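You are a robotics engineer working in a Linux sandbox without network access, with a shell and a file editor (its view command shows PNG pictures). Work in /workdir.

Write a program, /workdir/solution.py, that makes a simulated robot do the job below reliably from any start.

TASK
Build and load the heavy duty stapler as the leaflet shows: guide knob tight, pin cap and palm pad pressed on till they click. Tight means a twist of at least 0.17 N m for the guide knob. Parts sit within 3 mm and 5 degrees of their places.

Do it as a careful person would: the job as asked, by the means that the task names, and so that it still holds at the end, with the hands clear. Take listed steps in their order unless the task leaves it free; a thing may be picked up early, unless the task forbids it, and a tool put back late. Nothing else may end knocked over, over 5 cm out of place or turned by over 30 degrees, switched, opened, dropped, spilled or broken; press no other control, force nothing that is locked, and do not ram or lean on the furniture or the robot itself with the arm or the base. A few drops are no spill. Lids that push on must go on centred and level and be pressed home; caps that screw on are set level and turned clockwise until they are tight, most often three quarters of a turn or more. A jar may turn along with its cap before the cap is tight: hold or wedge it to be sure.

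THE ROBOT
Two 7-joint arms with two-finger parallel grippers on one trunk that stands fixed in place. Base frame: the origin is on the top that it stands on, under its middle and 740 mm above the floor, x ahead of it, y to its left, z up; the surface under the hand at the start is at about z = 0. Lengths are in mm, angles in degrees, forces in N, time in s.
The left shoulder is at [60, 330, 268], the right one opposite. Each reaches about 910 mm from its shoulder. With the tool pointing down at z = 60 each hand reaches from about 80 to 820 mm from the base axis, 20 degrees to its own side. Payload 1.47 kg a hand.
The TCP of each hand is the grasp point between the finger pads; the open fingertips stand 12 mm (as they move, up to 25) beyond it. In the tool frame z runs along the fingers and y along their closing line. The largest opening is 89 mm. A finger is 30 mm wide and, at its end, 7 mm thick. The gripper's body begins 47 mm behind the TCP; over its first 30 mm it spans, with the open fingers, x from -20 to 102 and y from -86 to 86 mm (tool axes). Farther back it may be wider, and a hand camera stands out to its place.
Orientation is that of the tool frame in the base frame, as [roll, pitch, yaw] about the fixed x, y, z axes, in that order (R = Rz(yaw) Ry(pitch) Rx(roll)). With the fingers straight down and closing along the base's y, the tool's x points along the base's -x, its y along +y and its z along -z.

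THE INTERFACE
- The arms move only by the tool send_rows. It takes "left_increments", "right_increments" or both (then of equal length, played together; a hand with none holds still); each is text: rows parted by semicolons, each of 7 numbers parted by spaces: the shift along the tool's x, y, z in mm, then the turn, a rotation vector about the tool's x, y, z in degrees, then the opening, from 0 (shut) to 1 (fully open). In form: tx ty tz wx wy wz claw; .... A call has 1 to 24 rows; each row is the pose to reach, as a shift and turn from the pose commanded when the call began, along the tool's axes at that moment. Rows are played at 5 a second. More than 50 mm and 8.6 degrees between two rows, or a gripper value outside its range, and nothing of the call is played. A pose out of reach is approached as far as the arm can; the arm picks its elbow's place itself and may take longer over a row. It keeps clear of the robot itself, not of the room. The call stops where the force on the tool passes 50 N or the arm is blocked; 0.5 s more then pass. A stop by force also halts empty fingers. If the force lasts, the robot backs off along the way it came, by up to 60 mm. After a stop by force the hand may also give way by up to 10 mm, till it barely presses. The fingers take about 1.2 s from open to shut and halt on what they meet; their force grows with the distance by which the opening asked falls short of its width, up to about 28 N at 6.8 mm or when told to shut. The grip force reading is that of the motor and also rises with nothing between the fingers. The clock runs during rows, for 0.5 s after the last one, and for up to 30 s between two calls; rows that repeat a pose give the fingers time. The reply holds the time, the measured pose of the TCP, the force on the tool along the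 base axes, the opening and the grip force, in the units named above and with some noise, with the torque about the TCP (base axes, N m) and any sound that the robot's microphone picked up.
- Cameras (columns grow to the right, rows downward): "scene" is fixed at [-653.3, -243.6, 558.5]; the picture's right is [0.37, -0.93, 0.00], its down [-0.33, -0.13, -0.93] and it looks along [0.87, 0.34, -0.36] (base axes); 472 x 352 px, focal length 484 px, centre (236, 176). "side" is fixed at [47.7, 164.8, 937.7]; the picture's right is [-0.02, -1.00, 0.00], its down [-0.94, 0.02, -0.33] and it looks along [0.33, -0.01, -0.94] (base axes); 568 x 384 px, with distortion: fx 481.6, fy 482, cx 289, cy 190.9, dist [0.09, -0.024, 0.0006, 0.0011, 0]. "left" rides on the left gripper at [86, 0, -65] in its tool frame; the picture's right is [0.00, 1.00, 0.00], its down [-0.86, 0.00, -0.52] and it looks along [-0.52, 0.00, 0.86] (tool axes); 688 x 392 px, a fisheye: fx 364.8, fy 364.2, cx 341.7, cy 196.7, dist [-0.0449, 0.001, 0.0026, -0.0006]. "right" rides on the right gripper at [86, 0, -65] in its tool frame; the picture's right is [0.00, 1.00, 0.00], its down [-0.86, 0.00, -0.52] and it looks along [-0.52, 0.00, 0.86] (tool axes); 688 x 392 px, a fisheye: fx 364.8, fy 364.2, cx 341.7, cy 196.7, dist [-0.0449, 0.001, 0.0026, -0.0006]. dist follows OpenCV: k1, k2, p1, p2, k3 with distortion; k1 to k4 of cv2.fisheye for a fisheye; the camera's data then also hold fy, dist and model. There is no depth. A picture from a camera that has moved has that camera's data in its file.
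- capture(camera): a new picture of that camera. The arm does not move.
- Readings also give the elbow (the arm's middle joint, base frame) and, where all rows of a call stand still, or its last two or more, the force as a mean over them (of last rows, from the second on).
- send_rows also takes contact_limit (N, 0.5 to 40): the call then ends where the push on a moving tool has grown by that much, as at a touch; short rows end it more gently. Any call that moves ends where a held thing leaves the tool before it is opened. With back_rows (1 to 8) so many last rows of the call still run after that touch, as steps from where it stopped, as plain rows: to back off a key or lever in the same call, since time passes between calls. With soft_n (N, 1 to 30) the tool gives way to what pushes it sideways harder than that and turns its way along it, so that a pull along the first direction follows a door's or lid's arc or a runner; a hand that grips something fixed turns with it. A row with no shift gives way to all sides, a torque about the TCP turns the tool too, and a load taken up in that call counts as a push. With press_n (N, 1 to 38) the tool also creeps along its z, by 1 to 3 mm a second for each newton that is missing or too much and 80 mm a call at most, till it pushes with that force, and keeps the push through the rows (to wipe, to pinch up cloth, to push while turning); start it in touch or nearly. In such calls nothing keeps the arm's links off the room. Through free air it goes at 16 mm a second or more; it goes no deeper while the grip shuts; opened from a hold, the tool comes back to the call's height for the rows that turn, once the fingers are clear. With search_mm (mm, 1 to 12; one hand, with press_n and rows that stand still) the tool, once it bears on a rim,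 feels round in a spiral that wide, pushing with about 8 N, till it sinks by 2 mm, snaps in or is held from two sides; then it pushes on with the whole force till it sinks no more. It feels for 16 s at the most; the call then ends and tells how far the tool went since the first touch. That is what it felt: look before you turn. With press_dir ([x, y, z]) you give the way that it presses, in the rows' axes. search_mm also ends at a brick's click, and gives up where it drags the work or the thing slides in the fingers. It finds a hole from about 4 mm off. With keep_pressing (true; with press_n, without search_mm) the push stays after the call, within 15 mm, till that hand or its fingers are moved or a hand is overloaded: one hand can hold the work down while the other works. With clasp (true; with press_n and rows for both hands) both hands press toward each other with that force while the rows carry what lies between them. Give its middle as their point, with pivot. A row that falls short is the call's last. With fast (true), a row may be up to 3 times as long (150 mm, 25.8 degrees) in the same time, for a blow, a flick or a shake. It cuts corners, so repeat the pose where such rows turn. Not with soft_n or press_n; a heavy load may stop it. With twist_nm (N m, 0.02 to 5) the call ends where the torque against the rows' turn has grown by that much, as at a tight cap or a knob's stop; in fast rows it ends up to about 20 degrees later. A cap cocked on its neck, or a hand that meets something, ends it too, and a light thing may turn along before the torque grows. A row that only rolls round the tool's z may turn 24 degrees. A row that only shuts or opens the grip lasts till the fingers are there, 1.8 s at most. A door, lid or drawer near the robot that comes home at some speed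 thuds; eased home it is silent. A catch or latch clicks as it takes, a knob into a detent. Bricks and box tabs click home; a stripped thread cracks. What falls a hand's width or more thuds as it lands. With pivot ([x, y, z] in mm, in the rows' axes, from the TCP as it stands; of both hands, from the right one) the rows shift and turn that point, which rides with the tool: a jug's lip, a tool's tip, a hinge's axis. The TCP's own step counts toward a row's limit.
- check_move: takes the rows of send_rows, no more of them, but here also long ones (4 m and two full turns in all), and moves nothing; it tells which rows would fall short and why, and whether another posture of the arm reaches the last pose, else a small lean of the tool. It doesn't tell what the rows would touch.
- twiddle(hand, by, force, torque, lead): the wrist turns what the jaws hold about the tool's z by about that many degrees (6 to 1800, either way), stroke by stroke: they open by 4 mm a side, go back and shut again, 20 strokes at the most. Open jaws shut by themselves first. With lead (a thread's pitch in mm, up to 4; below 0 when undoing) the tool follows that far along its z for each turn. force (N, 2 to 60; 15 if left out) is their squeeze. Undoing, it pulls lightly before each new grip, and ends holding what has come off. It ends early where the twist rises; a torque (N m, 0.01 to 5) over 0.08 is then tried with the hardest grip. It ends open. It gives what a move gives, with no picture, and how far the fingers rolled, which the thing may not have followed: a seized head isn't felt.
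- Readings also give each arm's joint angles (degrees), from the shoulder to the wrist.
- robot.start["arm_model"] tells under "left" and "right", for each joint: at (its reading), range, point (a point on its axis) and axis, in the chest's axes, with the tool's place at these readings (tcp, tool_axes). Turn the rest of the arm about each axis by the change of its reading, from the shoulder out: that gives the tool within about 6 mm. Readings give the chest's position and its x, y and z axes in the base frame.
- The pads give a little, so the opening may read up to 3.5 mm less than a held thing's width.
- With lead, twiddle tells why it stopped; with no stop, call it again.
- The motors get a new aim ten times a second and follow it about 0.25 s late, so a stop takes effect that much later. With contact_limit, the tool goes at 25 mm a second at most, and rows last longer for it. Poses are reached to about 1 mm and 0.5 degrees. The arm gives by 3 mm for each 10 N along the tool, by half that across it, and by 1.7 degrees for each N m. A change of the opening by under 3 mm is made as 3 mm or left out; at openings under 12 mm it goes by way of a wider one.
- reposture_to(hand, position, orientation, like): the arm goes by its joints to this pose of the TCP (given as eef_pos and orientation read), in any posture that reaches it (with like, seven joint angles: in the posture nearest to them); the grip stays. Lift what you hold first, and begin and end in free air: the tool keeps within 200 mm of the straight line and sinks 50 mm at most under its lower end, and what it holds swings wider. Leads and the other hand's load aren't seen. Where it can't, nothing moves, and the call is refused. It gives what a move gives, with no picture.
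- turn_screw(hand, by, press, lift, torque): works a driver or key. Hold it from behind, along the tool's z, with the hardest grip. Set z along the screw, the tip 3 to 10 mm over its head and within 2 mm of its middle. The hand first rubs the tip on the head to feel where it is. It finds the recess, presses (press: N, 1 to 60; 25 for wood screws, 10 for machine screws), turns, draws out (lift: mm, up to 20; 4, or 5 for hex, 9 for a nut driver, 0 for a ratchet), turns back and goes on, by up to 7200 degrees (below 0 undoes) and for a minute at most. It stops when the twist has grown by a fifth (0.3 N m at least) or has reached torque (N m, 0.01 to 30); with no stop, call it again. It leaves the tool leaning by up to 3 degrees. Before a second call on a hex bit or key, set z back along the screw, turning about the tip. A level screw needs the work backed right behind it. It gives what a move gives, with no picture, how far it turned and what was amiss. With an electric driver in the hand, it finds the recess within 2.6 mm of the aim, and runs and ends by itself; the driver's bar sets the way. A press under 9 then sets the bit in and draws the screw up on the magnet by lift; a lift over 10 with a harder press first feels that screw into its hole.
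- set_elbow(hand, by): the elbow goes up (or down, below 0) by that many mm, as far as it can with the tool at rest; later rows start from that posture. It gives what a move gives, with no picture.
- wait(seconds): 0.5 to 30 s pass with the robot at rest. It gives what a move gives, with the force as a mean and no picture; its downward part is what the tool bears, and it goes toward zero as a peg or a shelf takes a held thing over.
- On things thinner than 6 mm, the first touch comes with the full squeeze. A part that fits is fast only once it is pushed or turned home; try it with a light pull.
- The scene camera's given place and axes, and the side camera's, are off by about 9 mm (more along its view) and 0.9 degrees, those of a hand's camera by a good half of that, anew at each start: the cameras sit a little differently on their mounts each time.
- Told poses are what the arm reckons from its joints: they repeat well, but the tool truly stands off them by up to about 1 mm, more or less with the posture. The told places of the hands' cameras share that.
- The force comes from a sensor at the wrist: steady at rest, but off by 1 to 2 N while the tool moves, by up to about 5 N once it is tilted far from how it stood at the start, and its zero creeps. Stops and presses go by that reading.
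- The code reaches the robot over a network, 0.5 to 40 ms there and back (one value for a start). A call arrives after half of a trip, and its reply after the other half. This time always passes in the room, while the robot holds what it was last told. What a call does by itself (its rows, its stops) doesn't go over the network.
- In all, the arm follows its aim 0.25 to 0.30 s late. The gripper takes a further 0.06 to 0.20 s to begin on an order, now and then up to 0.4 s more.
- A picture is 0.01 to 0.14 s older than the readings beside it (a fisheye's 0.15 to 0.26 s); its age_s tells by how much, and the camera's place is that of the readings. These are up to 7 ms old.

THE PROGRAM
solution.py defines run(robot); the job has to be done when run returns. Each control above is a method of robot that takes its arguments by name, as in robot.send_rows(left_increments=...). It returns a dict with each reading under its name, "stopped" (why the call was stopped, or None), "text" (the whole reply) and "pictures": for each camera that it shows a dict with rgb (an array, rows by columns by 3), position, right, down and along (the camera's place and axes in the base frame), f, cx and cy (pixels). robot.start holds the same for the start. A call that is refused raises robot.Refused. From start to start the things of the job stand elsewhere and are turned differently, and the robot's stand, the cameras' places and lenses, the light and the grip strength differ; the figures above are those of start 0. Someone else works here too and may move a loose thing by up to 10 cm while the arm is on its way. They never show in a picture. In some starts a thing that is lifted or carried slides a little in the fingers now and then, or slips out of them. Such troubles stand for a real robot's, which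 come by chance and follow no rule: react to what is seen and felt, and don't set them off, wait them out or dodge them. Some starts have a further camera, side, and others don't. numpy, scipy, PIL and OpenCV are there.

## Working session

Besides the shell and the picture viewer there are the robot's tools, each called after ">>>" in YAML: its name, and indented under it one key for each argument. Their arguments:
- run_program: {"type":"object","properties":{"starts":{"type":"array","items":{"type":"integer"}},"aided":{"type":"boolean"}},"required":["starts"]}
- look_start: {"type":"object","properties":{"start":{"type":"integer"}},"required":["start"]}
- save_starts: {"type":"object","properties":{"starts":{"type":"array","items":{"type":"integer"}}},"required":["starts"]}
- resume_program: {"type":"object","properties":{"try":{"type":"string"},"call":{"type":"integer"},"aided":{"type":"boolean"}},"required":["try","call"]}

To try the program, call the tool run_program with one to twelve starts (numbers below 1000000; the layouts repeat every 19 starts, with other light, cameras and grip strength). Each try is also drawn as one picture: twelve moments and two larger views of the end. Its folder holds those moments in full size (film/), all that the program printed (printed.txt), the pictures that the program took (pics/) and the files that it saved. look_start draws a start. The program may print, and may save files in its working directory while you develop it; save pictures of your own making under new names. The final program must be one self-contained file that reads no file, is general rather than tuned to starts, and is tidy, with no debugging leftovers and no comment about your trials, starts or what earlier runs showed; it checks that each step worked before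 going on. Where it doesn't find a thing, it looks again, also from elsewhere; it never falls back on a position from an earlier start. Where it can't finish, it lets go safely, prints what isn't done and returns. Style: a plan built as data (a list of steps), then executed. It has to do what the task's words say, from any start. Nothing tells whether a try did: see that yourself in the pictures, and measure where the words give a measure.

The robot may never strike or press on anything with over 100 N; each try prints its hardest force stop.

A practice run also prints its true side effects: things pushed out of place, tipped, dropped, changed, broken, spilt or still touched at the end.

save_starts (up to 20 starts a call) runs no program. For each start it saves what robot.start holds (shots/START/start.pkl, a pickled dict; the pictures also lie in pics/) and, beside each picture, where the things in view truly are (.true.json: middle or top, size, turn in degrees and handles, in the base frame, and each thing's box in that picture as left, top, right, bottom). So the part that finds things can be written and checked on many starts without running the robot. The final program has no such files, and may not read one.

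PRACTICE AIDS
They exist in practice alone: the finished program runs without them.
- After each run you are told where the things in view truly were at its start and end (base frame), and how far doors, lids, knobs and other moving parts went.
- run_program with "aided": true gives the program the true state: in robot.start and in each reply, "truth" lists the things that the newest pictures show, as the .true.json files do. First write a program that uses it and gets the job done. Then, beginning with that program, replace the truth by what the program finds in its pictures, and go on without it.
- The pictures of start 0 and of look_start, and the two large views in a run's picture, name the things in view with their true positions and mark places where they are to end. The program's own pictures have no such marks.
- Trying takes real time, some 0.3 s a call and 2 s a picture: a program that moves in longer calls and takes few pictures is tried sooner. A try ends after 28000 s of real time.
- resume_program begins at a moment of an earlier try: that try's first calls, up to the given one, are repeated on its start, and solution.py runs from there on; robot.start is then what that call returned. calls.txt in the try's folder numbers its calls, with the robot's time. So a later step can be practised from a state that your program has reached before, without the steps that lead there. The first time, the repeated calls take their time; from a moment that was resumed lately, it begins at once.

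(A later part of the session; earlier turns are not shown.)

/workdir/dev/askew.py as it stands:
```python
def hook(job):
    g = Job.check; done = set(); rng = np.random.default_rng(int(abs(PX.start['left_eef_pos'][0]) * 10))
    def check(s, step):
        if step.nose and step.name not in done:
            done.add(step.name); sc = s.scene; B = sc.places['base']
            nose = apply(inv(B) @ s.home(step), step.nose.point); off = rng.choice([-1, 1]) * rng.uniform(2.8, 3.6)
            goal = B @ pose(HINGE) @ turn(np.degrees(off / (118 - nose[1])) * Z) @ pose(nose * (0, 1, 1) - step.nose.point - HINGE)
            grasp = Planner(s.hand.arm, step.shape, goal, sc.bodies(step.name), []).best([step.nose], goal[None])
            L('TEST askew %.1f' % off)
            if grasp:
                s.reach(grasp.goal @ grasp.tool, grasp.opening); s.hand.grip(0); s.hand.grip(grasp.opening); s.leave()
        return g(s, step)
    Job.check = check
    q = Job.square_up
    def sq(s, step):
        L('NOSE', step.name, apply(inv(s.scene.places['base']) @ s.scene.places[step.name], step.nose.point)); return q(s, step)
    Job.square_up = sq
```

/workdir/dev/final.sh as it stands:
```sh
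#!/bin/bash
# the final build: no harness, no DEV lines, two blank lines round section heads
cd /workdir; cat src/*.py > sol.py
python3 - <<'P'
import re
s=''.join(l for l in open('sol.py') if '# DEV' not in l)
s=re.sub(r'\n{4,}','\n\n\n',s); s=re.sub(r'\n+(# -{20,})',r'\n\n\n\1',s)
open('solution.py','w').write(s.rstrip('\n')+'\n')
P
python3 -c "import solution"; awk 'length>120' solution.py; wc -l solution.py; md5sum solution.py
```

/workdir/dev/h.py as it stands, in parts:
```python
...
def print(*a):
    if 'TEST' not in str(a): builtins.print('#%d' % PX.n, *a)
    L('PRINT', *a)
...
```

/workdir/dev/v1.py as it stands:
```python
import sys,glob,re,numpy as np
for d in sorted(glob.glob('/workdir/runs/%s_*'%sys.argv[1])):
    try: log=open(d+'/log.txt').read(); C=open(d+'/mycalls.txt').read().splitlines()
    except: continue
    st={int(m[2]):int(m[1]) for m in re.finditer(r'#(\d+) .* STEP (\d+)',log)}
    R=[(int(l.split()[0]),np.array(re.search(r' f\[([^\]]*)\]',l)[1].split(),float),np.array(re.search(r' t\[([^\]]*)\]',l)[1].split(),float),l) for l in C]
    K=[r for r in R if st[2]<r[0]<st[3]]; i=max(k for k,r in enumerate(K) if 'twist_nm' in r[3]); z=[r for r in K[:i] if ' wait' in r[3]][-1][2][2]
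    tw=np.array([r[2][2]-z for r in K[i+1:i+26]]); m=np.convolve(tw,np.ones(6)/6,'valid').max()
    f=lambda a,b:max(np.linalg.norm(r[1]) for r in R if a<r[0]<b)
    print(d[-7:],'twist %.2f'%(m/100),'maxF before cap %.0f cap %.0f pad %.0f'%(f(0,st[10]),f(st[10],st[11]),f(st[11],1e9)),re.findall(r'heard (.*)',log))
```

```bash
cd /workdir; python3 -c "
import random; random.seed(56); print([19*random.randint(600,50000)+l for l in (7,12,0,5,6,8)])"
```

```text
[708403, 25719, 601198, 824624, 662973, 386373]
```

>>> run_program:
  starts: [708403,25719,601198,824624,662973,386373]
  aided: true

```text
start 708403: the program ran to its end; ended at 1876 s after 1309 calls; force stops 0; side effects: none; picture: runs/056_start708403/film.png
truly, at the start (base frame, mm): stapler base middle [339.0, 119.0, 42.0], turned -137.0 degrees; anvil middle [464.0, 462.0, 10.0], turned -167.0 degrees; paper guide middle [537.0, 253.0, 23.0], turned 147.0 degrees; return spring middle [355.0, 229.0, 18.0], turned 127.0 degrees; staple magazine middle [243.0, 51.0, 30.0], turned -135.0 degrees; copper staple strip middle [600.0, 293.0, 18.0], turned -169.0 degrees; copper staple strip middle [463.0, 339.0, 18.0], turned -60.0 degrees; sprung pusher middle [545.0, 371.0, 16.0], turned -19.0 degrees; stapler lever middle [196.0, 9.0, 48.0], turned -135.0 degrees; hinge pin middle [383.0, 333.0, 24.0], turned -45.0 degrees; guide knob middle [417.0, 178.0, 12.0], turned -140.0 degrees; pin cap middle [485.0, 228.0, 16.0], turned -20.0 degrees; palm pad middle [414.0, 293.0, 16.0], turned 81.0 degrees; stapler leaflet middle [551.0, -35.0, 133.0], turned -133.0 degrees; long parts board middle [223.0, 32.0, 13.0], turned -135.0 degrees; small parts board middle [460.0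, 297.0, 13.0], turned -135.0 degrees
truly, at the end (base frame, mm): stapler base middle [340.0, 119.0, 42.0], turned -137.0 degrees; anvil middle [256.0, 210.0, 23.0], turned -137.0 degrees; paper guide middle [287.0, 176.0, 23.0], turned -137.0 degrees; return spring middle [304.0, 156.0, 36.0], turned 78.0 degrees; staple magazine middle [339.0, 119.0, 64.0], turned -137.0 degrees; copper staple strip middle [273.0, 190.0, 67.0], turned -137.0 degrees; copper staple strip middle [303.0, 158.0, 67.0], turned -137.0 degrees; sprung pusher middle [344.0, 114.0, 67.0], turned -137.0 degrees; stapler lever middle [338.0, 121.0, 89.0], turned -137.0 degrees; hinge pin middle [418.0, 31.0, 68.0], turned -47.0 degrees; guide knob middle [286.0, 176.0, 35.0], turned -164.0 degrees; pin cap middle [443.0, 55.0, 68.0], turned -47.0 degrees; palm pad middle [259.0, 207.0, 121.0], turned 80.0 degrees; long parts board middle [223.0, 32.0, 13.0], turned -135.0 degrees; small parts board middle [460.0, 297.0, 13.0], turned -135.0 degrees; stapler leaflet middle [551.0, -35.0, 133.0], turned -133.0 degrees
#472 return spring: it is not seen in its place
#1309 ALL DONE
#1309 t1876 pics 174 real 2505 cpu 269

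start 25719: the program ran to its end; ended at 1687 s after 1164 calls; force stops 0; side effects: none; picture: runs/056_start25719/film.png
truly, at the start (base frame, mm): stapler base middle [307.0, 98.0, 42.0], turned -140.0 degrees; anvil middle [467.0, 452.0, 5.0], turned -161.0 degrees; paper guide middle [542.0, 266.0, 21.0], turned -164.0 degrees; return spring middle [469.0, 182.0, 26.0], turned -135.0 degrees; staple magazine middle [208.0, 16.0, 30.0], turned -135.0 degrees; copper staple strip middle [462.0, 124.0, 10.0], turned -48.0 degrees; copper staple strip middle [448.0, 348.0, 18.0], turned 117.0 degrees; sprung pusher middle [410.0, 247.0, 19.0], turned -135.0 degrees; stapler lever middle [161.0, -27.0, 48.0], turned -135.0 degrees; hinge pin middle [348.0, 298.0, 24.0], turned -45.0 degrees; guide knob middle [431.0, 144.0, 20.0], turned -135.0 degrees; pin cap middle [389.0, 187.0, 16.0], turned -135.0 degrees; palm pad middle [327.0, 200.0, 13.0], turned 135.0 degrees; stapler leaflet middle [490.0, -107.0, 133.0], turned -137.0 degrees; small parts board middle [424.0, 262.0, 13.0], turned -135.0 degrees; long parts board middle [187.0, -4.0, 13.0], turned -135.0 degrees
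truly, at the end (base frame, mm): stapler base middle [307.0, 98.0, 42.0], turned -140.0 degrees; anvil middle [227.0, 193.0, 23.0], turned -140.0 degrees; paper guide middle [257.0, 158.0, 23.0], turned -139.0 degrees; return spring middle [274.0, 137.0, 36.0], turned 175.0 degrees; staple magazine middle [307.0, 97.0, 64.0], turned -139.0 degrees; copper staple strip middle [243.0, 171.0, 67.0], turned -139.0 degrees; copper staple strip middle [272.0, 138.0, 67.0], turned 42.0 degrees; sprung pusher middle [311.0, 92.0, 67.0], turned -140.0 degrees; stapler lever middle [306.0, 100.0, 89.0], turned -139.0 degrees; hinge pin middle [382.0, 7.0, 68.0], turned -49.0 degrees; guide knob middle [257.0, 158.0, 35.0], turned -135.0 degrees; pin cap middle [408.0, 30.0, 68.0], turned -49.0 degrees; palm pad middle [230.0, 189.0, 121.0], turned 86.0 degrees; small parts board middle [424.0, 262.0, 13.0], turned -135.0 degrees; long parts board middle [187.0, -4.0, 13.0], turned -135.0 degrees; stapler leaflet middle [490.0, -107.0, 133.0], turned -137.0 degrees
#1164 ALL DONE
#1164 t1687 pics 152 real 2295 cpu 259

start 601198: the program ran to its end; ended at 1777 s after 1222 calls; force stops 0; side effects: none; picture: runs/056_start601198/film.png
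truly, at the start (base frame, mm): stapler base middle [352.0, 133.0, 42.0], turned -131.0 degrees; anvil middle [396.0, 464.0, 5.0], turned -57.0 degrees; paper guide middle [557.0, 270.0, 23.0], turned -135.0 degrees; return spring middle [537.0, 162.0, 9.0], turned -134.0 degrees; staple magazine middle [243.0, 51.0, 30.0], turned -135.0 degrees; copper staple strip middle [516.0, 354.0, 18.0], turned -135.0 degrees; copper staple strip middle [505.0, 416.0, 16.0], turned -33.0 degrees; sprung pusher middle [506.0, 280.0, 19.0], turned 144.0 degrees; stapler lever middle [196.0, 9.0, 48.0], turned -135.0 degrees; hinge pin middle [383.0, 333.0, 24.0], turned -45.0 degrees; guide knob middle [453.0, 162.0, 20.0], turned 77.0 degrees; pin cap middle [424.0, 222.0, 16.0], turned -135.0 degrees; palm pad middle [432.0, 296.0, 16.0], turned 84.0 degrees; stapler leaflet middle [550.0, -52.0, 133.0], turned -134.0 degrees; small parts board middle [460.0, 297.0, 13.0], turned -135.0 degrees; long parts board middle [223.0, 32.0, 13.0], turned -135.0 degrees
truly, at the end (base frame, mm): stapler base middle [352.0, 133.0, 42.0], turned -131.0 degrees; anvil middle [259.0, 213.0, 23.0], turned 49.0 degrees; paper guide middle [293.0, 183.0, 23.0], turned -131.0 degrees; return spring middle [313.0, 166.0, 36.0], turned 162.0 degrees; staple magazine middle [352.0, 132.0, 64.0], turned -131.0 degrees; copper staple strip middle [277.0, 196.0, 67.0], turned -131.0 degrees; copper staple strip middle [312.0, 166.0, 67.0], turned -130.0 degrees; sprung pusher middle [356.0, 128.0, 67.0], turned -131.0 degrees; stapler lever middle [350.0, 135.0, 89.0], turned -131.0 degrees; hinge pin middle [440.0, 54.0, 68.0], turned -41.0 degrees; guide knob middle [293.0, 184.0, 35.0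], turned 66.0 degrees; pin cap middle [462.0, 80.0, 68.0], turned -41.0 degrees; palm pad middle [262.0, 211.0, 121.0], turned 77.0 degrees; small parts board middle [460.0, 297.0, 13.0], turned -135.0 degrees; long parts board middle [223.0, 32.0, 13.0], turned -135.0 degrees; stapler leaflet middle [550.0, -52.0, 133.0], turned -134.0 degrees
#1222 ALL DONE
#1222 t1777 pics 167 real 2450 cpu 269

start 824624: the program ran to its end; ended at 1950 s after 1390 calls; force stops 0; side effects: none; picture: runs/056_start824624/film.png
truly, at the start (base frame, mm): stapler base middle [349.0, 133.0, 42.0], turned -140.0 degrees; anvil middle [457.0, 515.0, 5.0], turned -110.0 degrees; paper guide middle [557.0, 270.0, 23.0], turned -135.0 degrees; return spring middle [530.0, 318.0, 26.0], turned -67.0 degrees; staple magazine middle [243.0, 51.0, 30.0], turned -135.0 degrees; copper staple strip middle [503.0, 383.0, 18.0], turned 124.0 degrees; copper staple strip middle [482.0, 320.0, 18.0], turned -135.0 degrees; sprung pusher middle [445.0, 283.0, 19.0], turned -135.0 degrees; stapler lever middle [196.0, 9.0, 48.0], turned -135.0 degrees; hinge pin middle [383.0, 333.0, 24.0], turned -45.0 degrees; guide knob middle [467.0, 180.0, 20.0], turned -135.0 degrees; pin cap middle [424.0, 222.0, 16.0], turned -135.0 degrees; palm pad middle [377.0, 243.0, 16.0], turned 109.0 degrees; stapler leaflet middle [507.0, -84.0, 133.0], turned -132.0 degrees; long parts board middle [223.0, 32.0, 13.0], turned -135.0 degrees; small parts board middle [460.0, 297.0, 13.0], turned -135.0 degrees
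truly, at the end (base frame, mm): stapler base middle [323.0, 202.0, 42.0], turned -136.0 degrees; anvil middle [238.0, 292.0, 23.0], turned -136.0 degrees; paper guide middle [270.0, 258.0, 23.0], turned -137.0 degrees; return spring middle [288.0, 239.0, 36.0], turned -113.0 degrees; staple magazine middle [323.0, 202.0, 64.0], turned -136.0 degrees; copper staple strip middle [287.0, 240.0, 67.0], turned 44.0 degrees; copper staple strip middle [255.0, 273.0, 67.0], turned -136.0 degrees; sprung pusher middle [328.0, 197.0, 67.0], turned -136.0 degrees; stapler lever middle [322.0, 204.0, 89.0], turned -136.0 degrees; hinge pin middle [403.0, 115.0, 68.0], turned -46.0 degrees; guide knob middle [270.0, 259.0, 35.0], turned -172.0 degrees; pin cap middle [427.0, 139.0, 68.0], turned -46.0 degrees; palm pad middle [240.0, 287.0, 121.0], turned 81.0 degrees; long parts board middle [223.0, 32.0, 13.0], turned -135.0 degrees; small parts board middle [460.0, 297.0, 13.0], turned -135.0 degrees
#1390 ALL DONE
#1390 t1950 pics 188 real 2606 cpu 267

start 662973: the program ran to its end; ended at 1773 s after 1221 calls; force stops 0; side effects: none; picture: runs/056_start662973/film.png
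truly, at the start (base frame, mm): stapler base middle [341.0, 141.0, 42.0], turned -132.0 degrees; anvil middle [528.0, 453.0, 5.0], turned -57.0 degrees; paper guide middle [533.0, 238.0, 19.0], turned -54.0 degrees; return spring middle [454.0, 337.0, 26.0], turned 13.0 degrees; staple magazine middle [243.0, 51.0, 30.0], turned -135.0 degrees; copper staple strip middle [497.0, 371.0, 18.0], turned 47.0 degrees; copper staple strip middle [486.0, 308.0, 18.0], turned -14.0 degrees; sprung pusher middle [445.0, 283.0, 19.0], turned -135.0 degrees; stapler lever middle [196.0, 9.0, 48.0], turned -135.0 degrees; hinge pin middle [383.0, 333.0, 24.0], turned -45.0 degrees; guide knob middle [461.0, 148.0, 20.0], turned 160.0 degrees; pin cap middle [448.0, 233.0, 16.0], turned 102.0 degrees; palm pad middle [386.0, 263.0, 16.0], turned -135.0 degrees; stapler leaflet middle [535.0, -45.0, 133.0], turned -131.0 degrees; long parts board middle [223.0, 32.0, 13.0], turned -135.0 degrees; small parts board middle [460.0, 297.0, 13.0], turned -135.0 degrees
truly, at the end (base frame, mm): stapler base middle [340.0, 141.0, 42.0], turned -132.0 degrees; anvil middle [248.0, 224.0, 23.0], turned 48.0 degrees; paper guide middle [283.0, 193.0, 23.0], turned -132.0 degrees; return spring middle [302.0, 174.0, 36.0], turned -35.0 degrees; staple magazine middle [340.0, 140.0, 64.0], turned -132.0 degrees; copper staple strip middle [267.0, 206.0, 67.0], turned 48.0 degrees; copper staple strip middle [300.0, 176.0, 67.0], turned -132.0 degrees; sprung pusher middle [346.0, 136.0, 67.0], turned -131.0 degrees; stapler lever middle [338.0, 142.0, 89.0], turned -131.0 degrees; hinge pin middle [426.0, 60.0, 68.0], turned -42.0 degrees; guide knob middle [283.0, 193.0, 35.0],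 turned 122.0 degrees; pin cap middle [449.0, 86.0, 68.0], turned 138.0 degrees; palm pad middle [250.0, 219.0, 121.0], turned -146.0 degrees; small parts board middle [460.0, 297.0, 13.0], turned -135.0 degrees; long parts board middle [223.0, 32.0, 13.0], turned -135.0 degrees; stapler leaflet middle [535.0, -45.0, 133.0], turned -131.0 degrees
#1221 ALL DONE
#1221 t1773 pics 157 real 2464 cpu 271

start 386373: the program ran to its end; ended at 1870 s after 1257 calls; force stops 0; side effects: none; picture: runs/056_start386373/film.png
truly, at the start (base frame, mm): stapler base middle [359.0, 142.0, 42.0], turned -138.0 degrees; anvil middle [377.0, 496.0, 5.0], turned 100.0 degrees; paper guide middle [548.0, 284.0, 23.0], turned 32.0 degrees; return spring middle [587.0, 212.0, 9.0], turned -136.0 degrees; staple magazine middle [243.0, 51.0, 30.0], turned -135.0 degrees; copper staple strip middle [451.0, 372.0, 18.0], turned -177.0 degrees; copper staple strip middle [482.0, 320.0, 18.0], turned -135.0 degrees; sprung pusher middle [445.0, 283.0, 19.0], turned -135.0 degrees; stapler lever middle [196.0, 9.0, 48.0], turned -135.0 degrees; hinge pin middle [383.0, 333.0, 24.0], turned -45.0 degrees; guide knob middle [496.0, 154.0, 11.0], turned 34.0 degrees; pin cap middle [424.0, 222.0, 16.0], turned -135.0 degrees; palm pad middle [529.0, 390.0, 13.0], turned 134.0 degrees; stapler leaflet middle [537.0, -61.0, 133.0], turned -133.0 degrees; small parts board middle [460.0, 297.0, 13.0], turned -135.0 degrees; long parts board middle [223.0, 32.0, 13.0], turned -135.0 degrees
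truly, at the end (base frame, mm): stapler base middle [359.0, 142.0, 42.0], turned -138.0 degrees; anvil middle [275.0, 233.0, 23.0], turned -137.0 degrees; paper guide middle [307.0, 199.0, 23.0], turned -138.0 degrees; return spring middle [325.0, 180.0, 36.0], turned -70.0 degrees; staple magazine middle [360.0, 142.0, 64.0], turned -138.0 degrees; copper staple strip middle [324.0, 181.0, 67.0], turned -138.0 degrees; copper staple strip middle [294.0, 214.0, 67.0], turned -138.0 degrees; sprung pusher middle [364.0, 137.0, 67.0], turned -138.0 degrees; stapler lever middle [357.0, 144.0, 89.0], turned -137.0 degrees; hinge pin middle [436.0, 53.0, 68.0], turned -48.0 degrees; guide knob middle [306.0, 199.0, 35.0], turned 155.0 degrees; pin cap middle [461.0, 76.0, 68.0], turned -48.0 degrees; palm pad middle [278.0, 230.0, 121.0], turned 75.0 degrees; small parts board middle [460.0, 297.0, 13.0], turned -135.0 degrees; long parts board middle [223.0, 32.0, 13.0], turned -135.0 degrees; stapler leaflet middle [537.0, -61.0, 133.0], turned -133.0 degrees
#1257 ALL DONE
#1257 t1870 pics 167 real 2558 cpu 264
```

```bash
cd /workdir; for d in runs/056_*; do echo $d; grep -E "TEST|NOSE|PRINT" $d/log.txt | cut -c1-120; done; python3 dev/v1.py 056
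```

```text
runs/056_start25719
#523 t742 p57 TEST askew 3.1
#563 t791 p63 NOSE magazine [  1.7 -99.4  60.4]
#1108 t1614 p146 TEST askew -3.1
#1136 t1650 p149 NOSE palm pad [  -2.5 -119.5  118.7]
#1163 t1684 p152 NOSE palm pad [   0.  -119.4  118.5]
#1164 t1687 p152 PRINT ALL DONE
#1164 t1687 p152 PRINT t1687 pics 152 real 2295 cpu 259
runs/056_start386373
#586 t876 p65 TEST askew -3.6
#626 t925 p71 NOSE magazine [ -1.8 -99.6  59.5]
#1231 t1833 p164 TEST askew 2.8
#1256 t1868 p167 NOSE palm pad [   0.4 -119.5  119.2]
#1257 t1870 p167 PRINT ALL DONE
#1257 t1870 p167 PRINT t1870 pics 167 real 2558 cpu 264
runs/056_start601198
#549 t792 p65 TEST askew 3.3
#590 t841 p71 NOSE magazine [   1.8 -100.1   60. ]
#631 t903 p77 NOSE magazine [  1.  -99.9  59.9]
#1173 t1714 p161 TEST askew -2.9
#1197 t1744 p164 NOSE palm pad [  -1.9 -120.1  119.6]
#1221 t1775 p167 NOSE palm pad [  -0.8 -119.8  119.6]
#1222 t1777 p167 PRINT ALL DONE
#1222 t1777 p167 PRINT t1777 pics 167 real 2450 cpu 269
runs/056_start662973
#560 t790 p57 TEST askew -2.8
#600 t838 p63 NOSE magazine [ -2.  -99.3  60. ]
#643 t912 p69 NOSE magazine [  0.5 -99.5  60. ]
#1192 t1735 p154 TEST askew 2.9
#1220 t1770 p157 NOSE palm pad [   1.7 -119.3  119. ]
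#1221 t1773 p157 PRINT ALL DONE
#1221 t1773 p157 PRINT t1773 pics 157 real 2464 cpu 271
runs/056_start708403
#472 t667 p49 PRINT return spring: it is not seen in its place
#612 t856 p72 TEST askew -3.1
#652 t904 p78 NOSE magazine [ -1.9 -99.7  59.7]
#695 t970 p84 NOSE magazine [  0.3 -99.7  59.6]
#1255 t1802 p168 TEST askew -3.5
#1280 t1837 p171 NOSE palm pad [  -3.4 -119.3  118.9]
#1308 t1873 p174 NOSE palm pad [  -0.4 -119.2  119. ]
#1309 t1876 p174 PRINT ALL DONE
#1309 t1876 p174 PRINT t1876 pics 174 real 2505 cpu 269
runs/056_start824624
#737 t1001 p90 TEST askew 3.2
#777 t1049 p96 NOSE magazine [   1.9 -100.2   59.9]
#820 t1114 p102 NOSE magazine [   0.1 -100.2   59.9]
#1361 t1912 p185 TEST askew 3.5
#1389 t1947 p188 NOSE palm pad [   1.1 -119.2  119.1]
#1390 t1950 p188 PRINT ALL DONE
#1390 t1950 p188 PRINT t1950 pics 188 real 2606 cpu 267
rt25719 twist 0.27 maxF before cap 8 cap 23 pad 29 ['snap', 'snap']
t386373 twist 0.26 maxF before cap 8 cap 18 pad 31 ['snap', 'snap']
t601198 twist 0.24 maxF before cap 8 cap 16 pad 26 ['snap', 'snap']
t662973 twist 0.30 maxF before cap 7 cap 21 pad 29 ['snap', 'snap']
t708403 twist 0.29 maxF before cap 8 cap 17 pad 28 ['snap', 'snap']
t824624 twist 0.26 maxF before cap 15 cap 13 pad 20 ['snap', 'snap']
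```

```bash
cd /workdir; sed -n '/STEP 3/,/STEP 4/p' runs/056_start708403/log.txt | cut -c1-170; echo; sed -n '1,/STEP 1 /p' runs/056_start824624/log.txt | cut -c1-150; grep ' base ' runs/056_start824624/log.txt | awk '{printf "%s(%d,%d) ",$1,$5,$6}'
```

```text
#427 t605 p41 STEP 3 return spring
#439 t620 p44 examine return spring 1.12 [78. 61.  0.] [-412.7   89.9   17.9] err[ 0.3  0.8 -0.1] tilt 0/0 
#439 t620 p44 grasp c2 w18/32 f137 l0>f87 l0
#449 t637 p46 load slid 0.2 err[ 0.4 -0.1 -0.4] tilt 0/0 w18.9
#451 t642 p46 advance off [0. 0. 0.] at [ 0.  -0.1 -0.1]
#472 t667 p49 base -324.23 156.25 0.14 yaw -1.99 err[ 0.3 -0.   0.1] tilt 0/0
#472 t667 p49 examine return spring 1.23 [77.  3.  0.] [-323.5  104.2   36. ] err[ 2.4 -1.1  0. ] tilt 9/0 HOME [ 2.5 -0.9 -0.1] 8.7
#472 t667 p49 measure return spring 1.23 False key [ 2.5 -1.  -0.1]
#472 t667 p49 PRINT return spring: it is not seen in its place
#489 t688 p52 examine return spring 1.25 [72. 10.  0.] [-323.7  104.2   36. ] err[ 2.3 -1.1 -0. ] tilt 9/0 HOME [ 2.3 -1.  -0.1] 8.7
#558 t761 p64 base -324.28 156.21 0.04 yaw -2.01 err[ 0.3 -0.1  0. ] tilt 0/0
#558 t761 p64 examine return spring 1.19 [67.  9.  0.] [-325.9  105.3   36.3] err[ 0.1 -0.1  0.3] tilt 0/0 HOME [0.2 0.1 0.3] 0.3
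#558 t761 p64 STEP 4 magazine

#1 t2 p0 STEP 0 anvil
#29 t32 p7 base -340.52 153.64 0.00 yaw -4.69 err[0.3 0.9 0. ] tilt 0/0
#94 t139 p23 base -371.31 60.47 -0.31 yaw -1.97 err[-0.1  0.4 -0.3] tilt 0/0
#94 t139 p23 survey missing [] cpu 92
#138 t191 p32 base -371.25 60.68 0.28 yaw -1.96 err[-0.   0.6  0.3] tilt 0/0
#138 t191 p32 base -371.30 60.77 0.00 yaw -2.02 err[-0.1  0.7  0. ] tilt 0/0
#138 t191 p32 survey missing [] cpu 95
#138 t191 p32 grasp c4 w46/60 f87 l0>f87 l0
#146 t208 p32 base -371.50 85.16 0.00 yaw -2.10 err[-0.3 25.1  0. ] tilt 0/0
#179 t243 p38 base -371.78 81.89 0.10 yaw -2.08 err[-0.5  0.6  0.1] tilt 0/0
#191 t255 p41 examine anvil 1.28 [96. 92. 23.] [-688.3  -40.1    6.1] err[-1.   0.9  1.1] tilt 0/0 
#191 t255 p41 grasp c26 w26/40 f204 l-20>f177 l-20
#201 t278 p43 load slid 0.4 err[-0.6  0.4  0.8] tilt 0/0 w26.0
#203 t282 p43 advance off [0. 0. 0.] at [-0.   0.   0.4]
#222 t302 p46 base -371.91 81.66 -0.23 yaw -1.99 err[-0.7  0.3 -0.2] tilt 0/0
#222 t302 p46 examine anvil 1.73 [99.  9.  0.] [-375.9  -42.    22.8] err[-0.4  1.1 -0.2] tilt 0/0 HOME [0.3 0.3 0.1] 0.0
#222 t302 p46 STEP 1 paper guide
#29(-340,153) #94(-371,60) #138(-371,60) #138(-371,60) #146(-371,85) #179(-371,81) #222(-371,81) #230(-371,84) #263(-371,84) #311(-371,84) #319(-371,87) #352(-371,87) #639(-371,86) #693(-371,86) #777(-371,86) #820(-371,86) #873(-371,86) #923(-371,86) #977(-371,86) #1043(-371,87) #1125(-371,86) #1166(-371,86) #1238(-371,86) #1307(-371,86) #1389(-371,86) 
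```

```bash
cd /workdir && bash dev/final.sh && cp solution.py dev/solution_057.py && rm -rf dev/src_057 && cp -r src dev/src_057 && diff dev/solution_051.py solution.py; grep -nE "DEV|open\(|pickle|truth|TEST|import os" solution.py; python3 -m pyflakes solution.py 2>/dev/null; rm -rf runs/05[02-6]*/pics; python3 - <<'E'
import random, os
used={int(d.split('start')[1]) for d in os.listdir('/workdir/runs') if 'start' in d and d.split('start')[1].isdigit()}
random.seed(57)
lay=[l for l in range(19) if l not in (3,10)]; random.shuffle(lay); lay=lay[:12]
s=[19*random.randint(600,50000)+l for l in lay]
print(lay, s, used&set(s))
E
```

```text
1986 solution.py
72ba40aed754aaaf8d19a1b4182ad786  solution.py
1486a1487
>     nose: the pinch that sets it in line with the base, if the hinge's play lets it swing aside.
1496a1498
>     nose: Pinch = None
1536a1539,1547
>     def reach(self, tool, opening):
>         self.hand.grip(opening)
>         self.hand.travel(pose(35 * way_out(tool)) @ tool, self.scene.bodies())
>         if not self.hand.move(tool, contact_limit=5):
>             raise Trouble("the fingers met something")
> 
>     def leave(self):
>         self.hand.move(pose(40 * way_out(self.hand.pose)) @ self.hand.pose, pace=10)
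> 
1547,1550c1558
<         hand.grip(grasp.opening)
<         hand.travel(shift(z=35) @ base @ grasp.tool, scene.bodies())
<         if not hand.move(base @ grasp.tool, contact_limit=5):
<             raise Trouble("the fingers met something")
---
>         self.reach(base @ grasp.tool, grasp.opening)
1555c1563
<         hand.move(shift(z=40) @ hand.pose, pace=10)
---
>         self.leave()
1613,1616c1621
<         hand.grip(0)
<         hand.travel(pose(35 * way_out(tool)) @ tool, scene.bodies())
<         if not hand.move(tool, contact_limit=5):
<             raise Trouble("the fingers met something")
---
>         self.reach(tool, 0)
1620c1625
<         hand.move(pose(40 * way_out(tool)) @ hand.pose, pace=10)
---
>         self.leave()
1713c1718
<         hand.move(pose(40 * way_out(hand.pose)) @ hand.pose, pace=10)
---
>         self.leave()
1816a1822,1835
>     def square_up(self, step):
>         """If the part's nose stands aside, close the fingers on it in line with the base; tells whether they did."""
>         hand, scene, base = self.hand, self.scene, self.scene.places["base"]
>         nose = apply(inv(base) @ scene.places[step.name], step.nose.point)
>         goal = base @ pose(nose * (0, 1, 1) - step.nose.point)
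>         planner = Planner(hand.arm, step.shape, goal, scene.bodies(step.name), [])
>         grasp = abs(nose[0]) > 1.8 and planner.best([step.nose], goal[None])
>         if grasp:
>             self.reach(grasp.goal @ grasp.tool, grasp.opening)
>             hand.grip(0)
>             hand.grip(grasp.opening)
>             self.leave()
>         return bool(grasp)
> 
1820,1821c1839,1843
<         if not self.shows_home(step, self.inspect(step, [(spot, 180) for spot in spots])):
<             raise Trouble("it is not seen in its place")
---
>         for tries_left in (2, 1, 0):
>             if not self.shows_home(step, self.inspect(step, [(spot, 180) for spot in spots])):
>                 raise Trouble("it is not seen in its place")
>             if not (step.nose and tries_left and self.square_up(step)):
>                 break
1930c1952
<          key=(0, 118, 4)),
---
>          key=(0, 118, 4), nose=Pinch((0, -100, -3.5), X, 22, (3,))),
1950c1972,1973
<          "lever", shift(0, -117, 32.5), [(0, 0, 24), (0, 0, 2)], [Job.review, *LAY_IN, Job.press_home], loose=0),
---
>          "lever", shift(0, -117, 32.5), [(0, 0, 24), (0, 0, 2)], [Job.review, *LAY_IN, Job.press_home], loose=0,
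>          nose=Pinch((0, 0, -2.5), X, 38, (3,))),
[18, 12, 2, 14, 7, 15, 17, 5, 8, 6, 9, 4] [654796, 763926, 475629, 482063, 507212, 146923, 827353, 914874, 739830, 862150, 616274, 691718] set()
```

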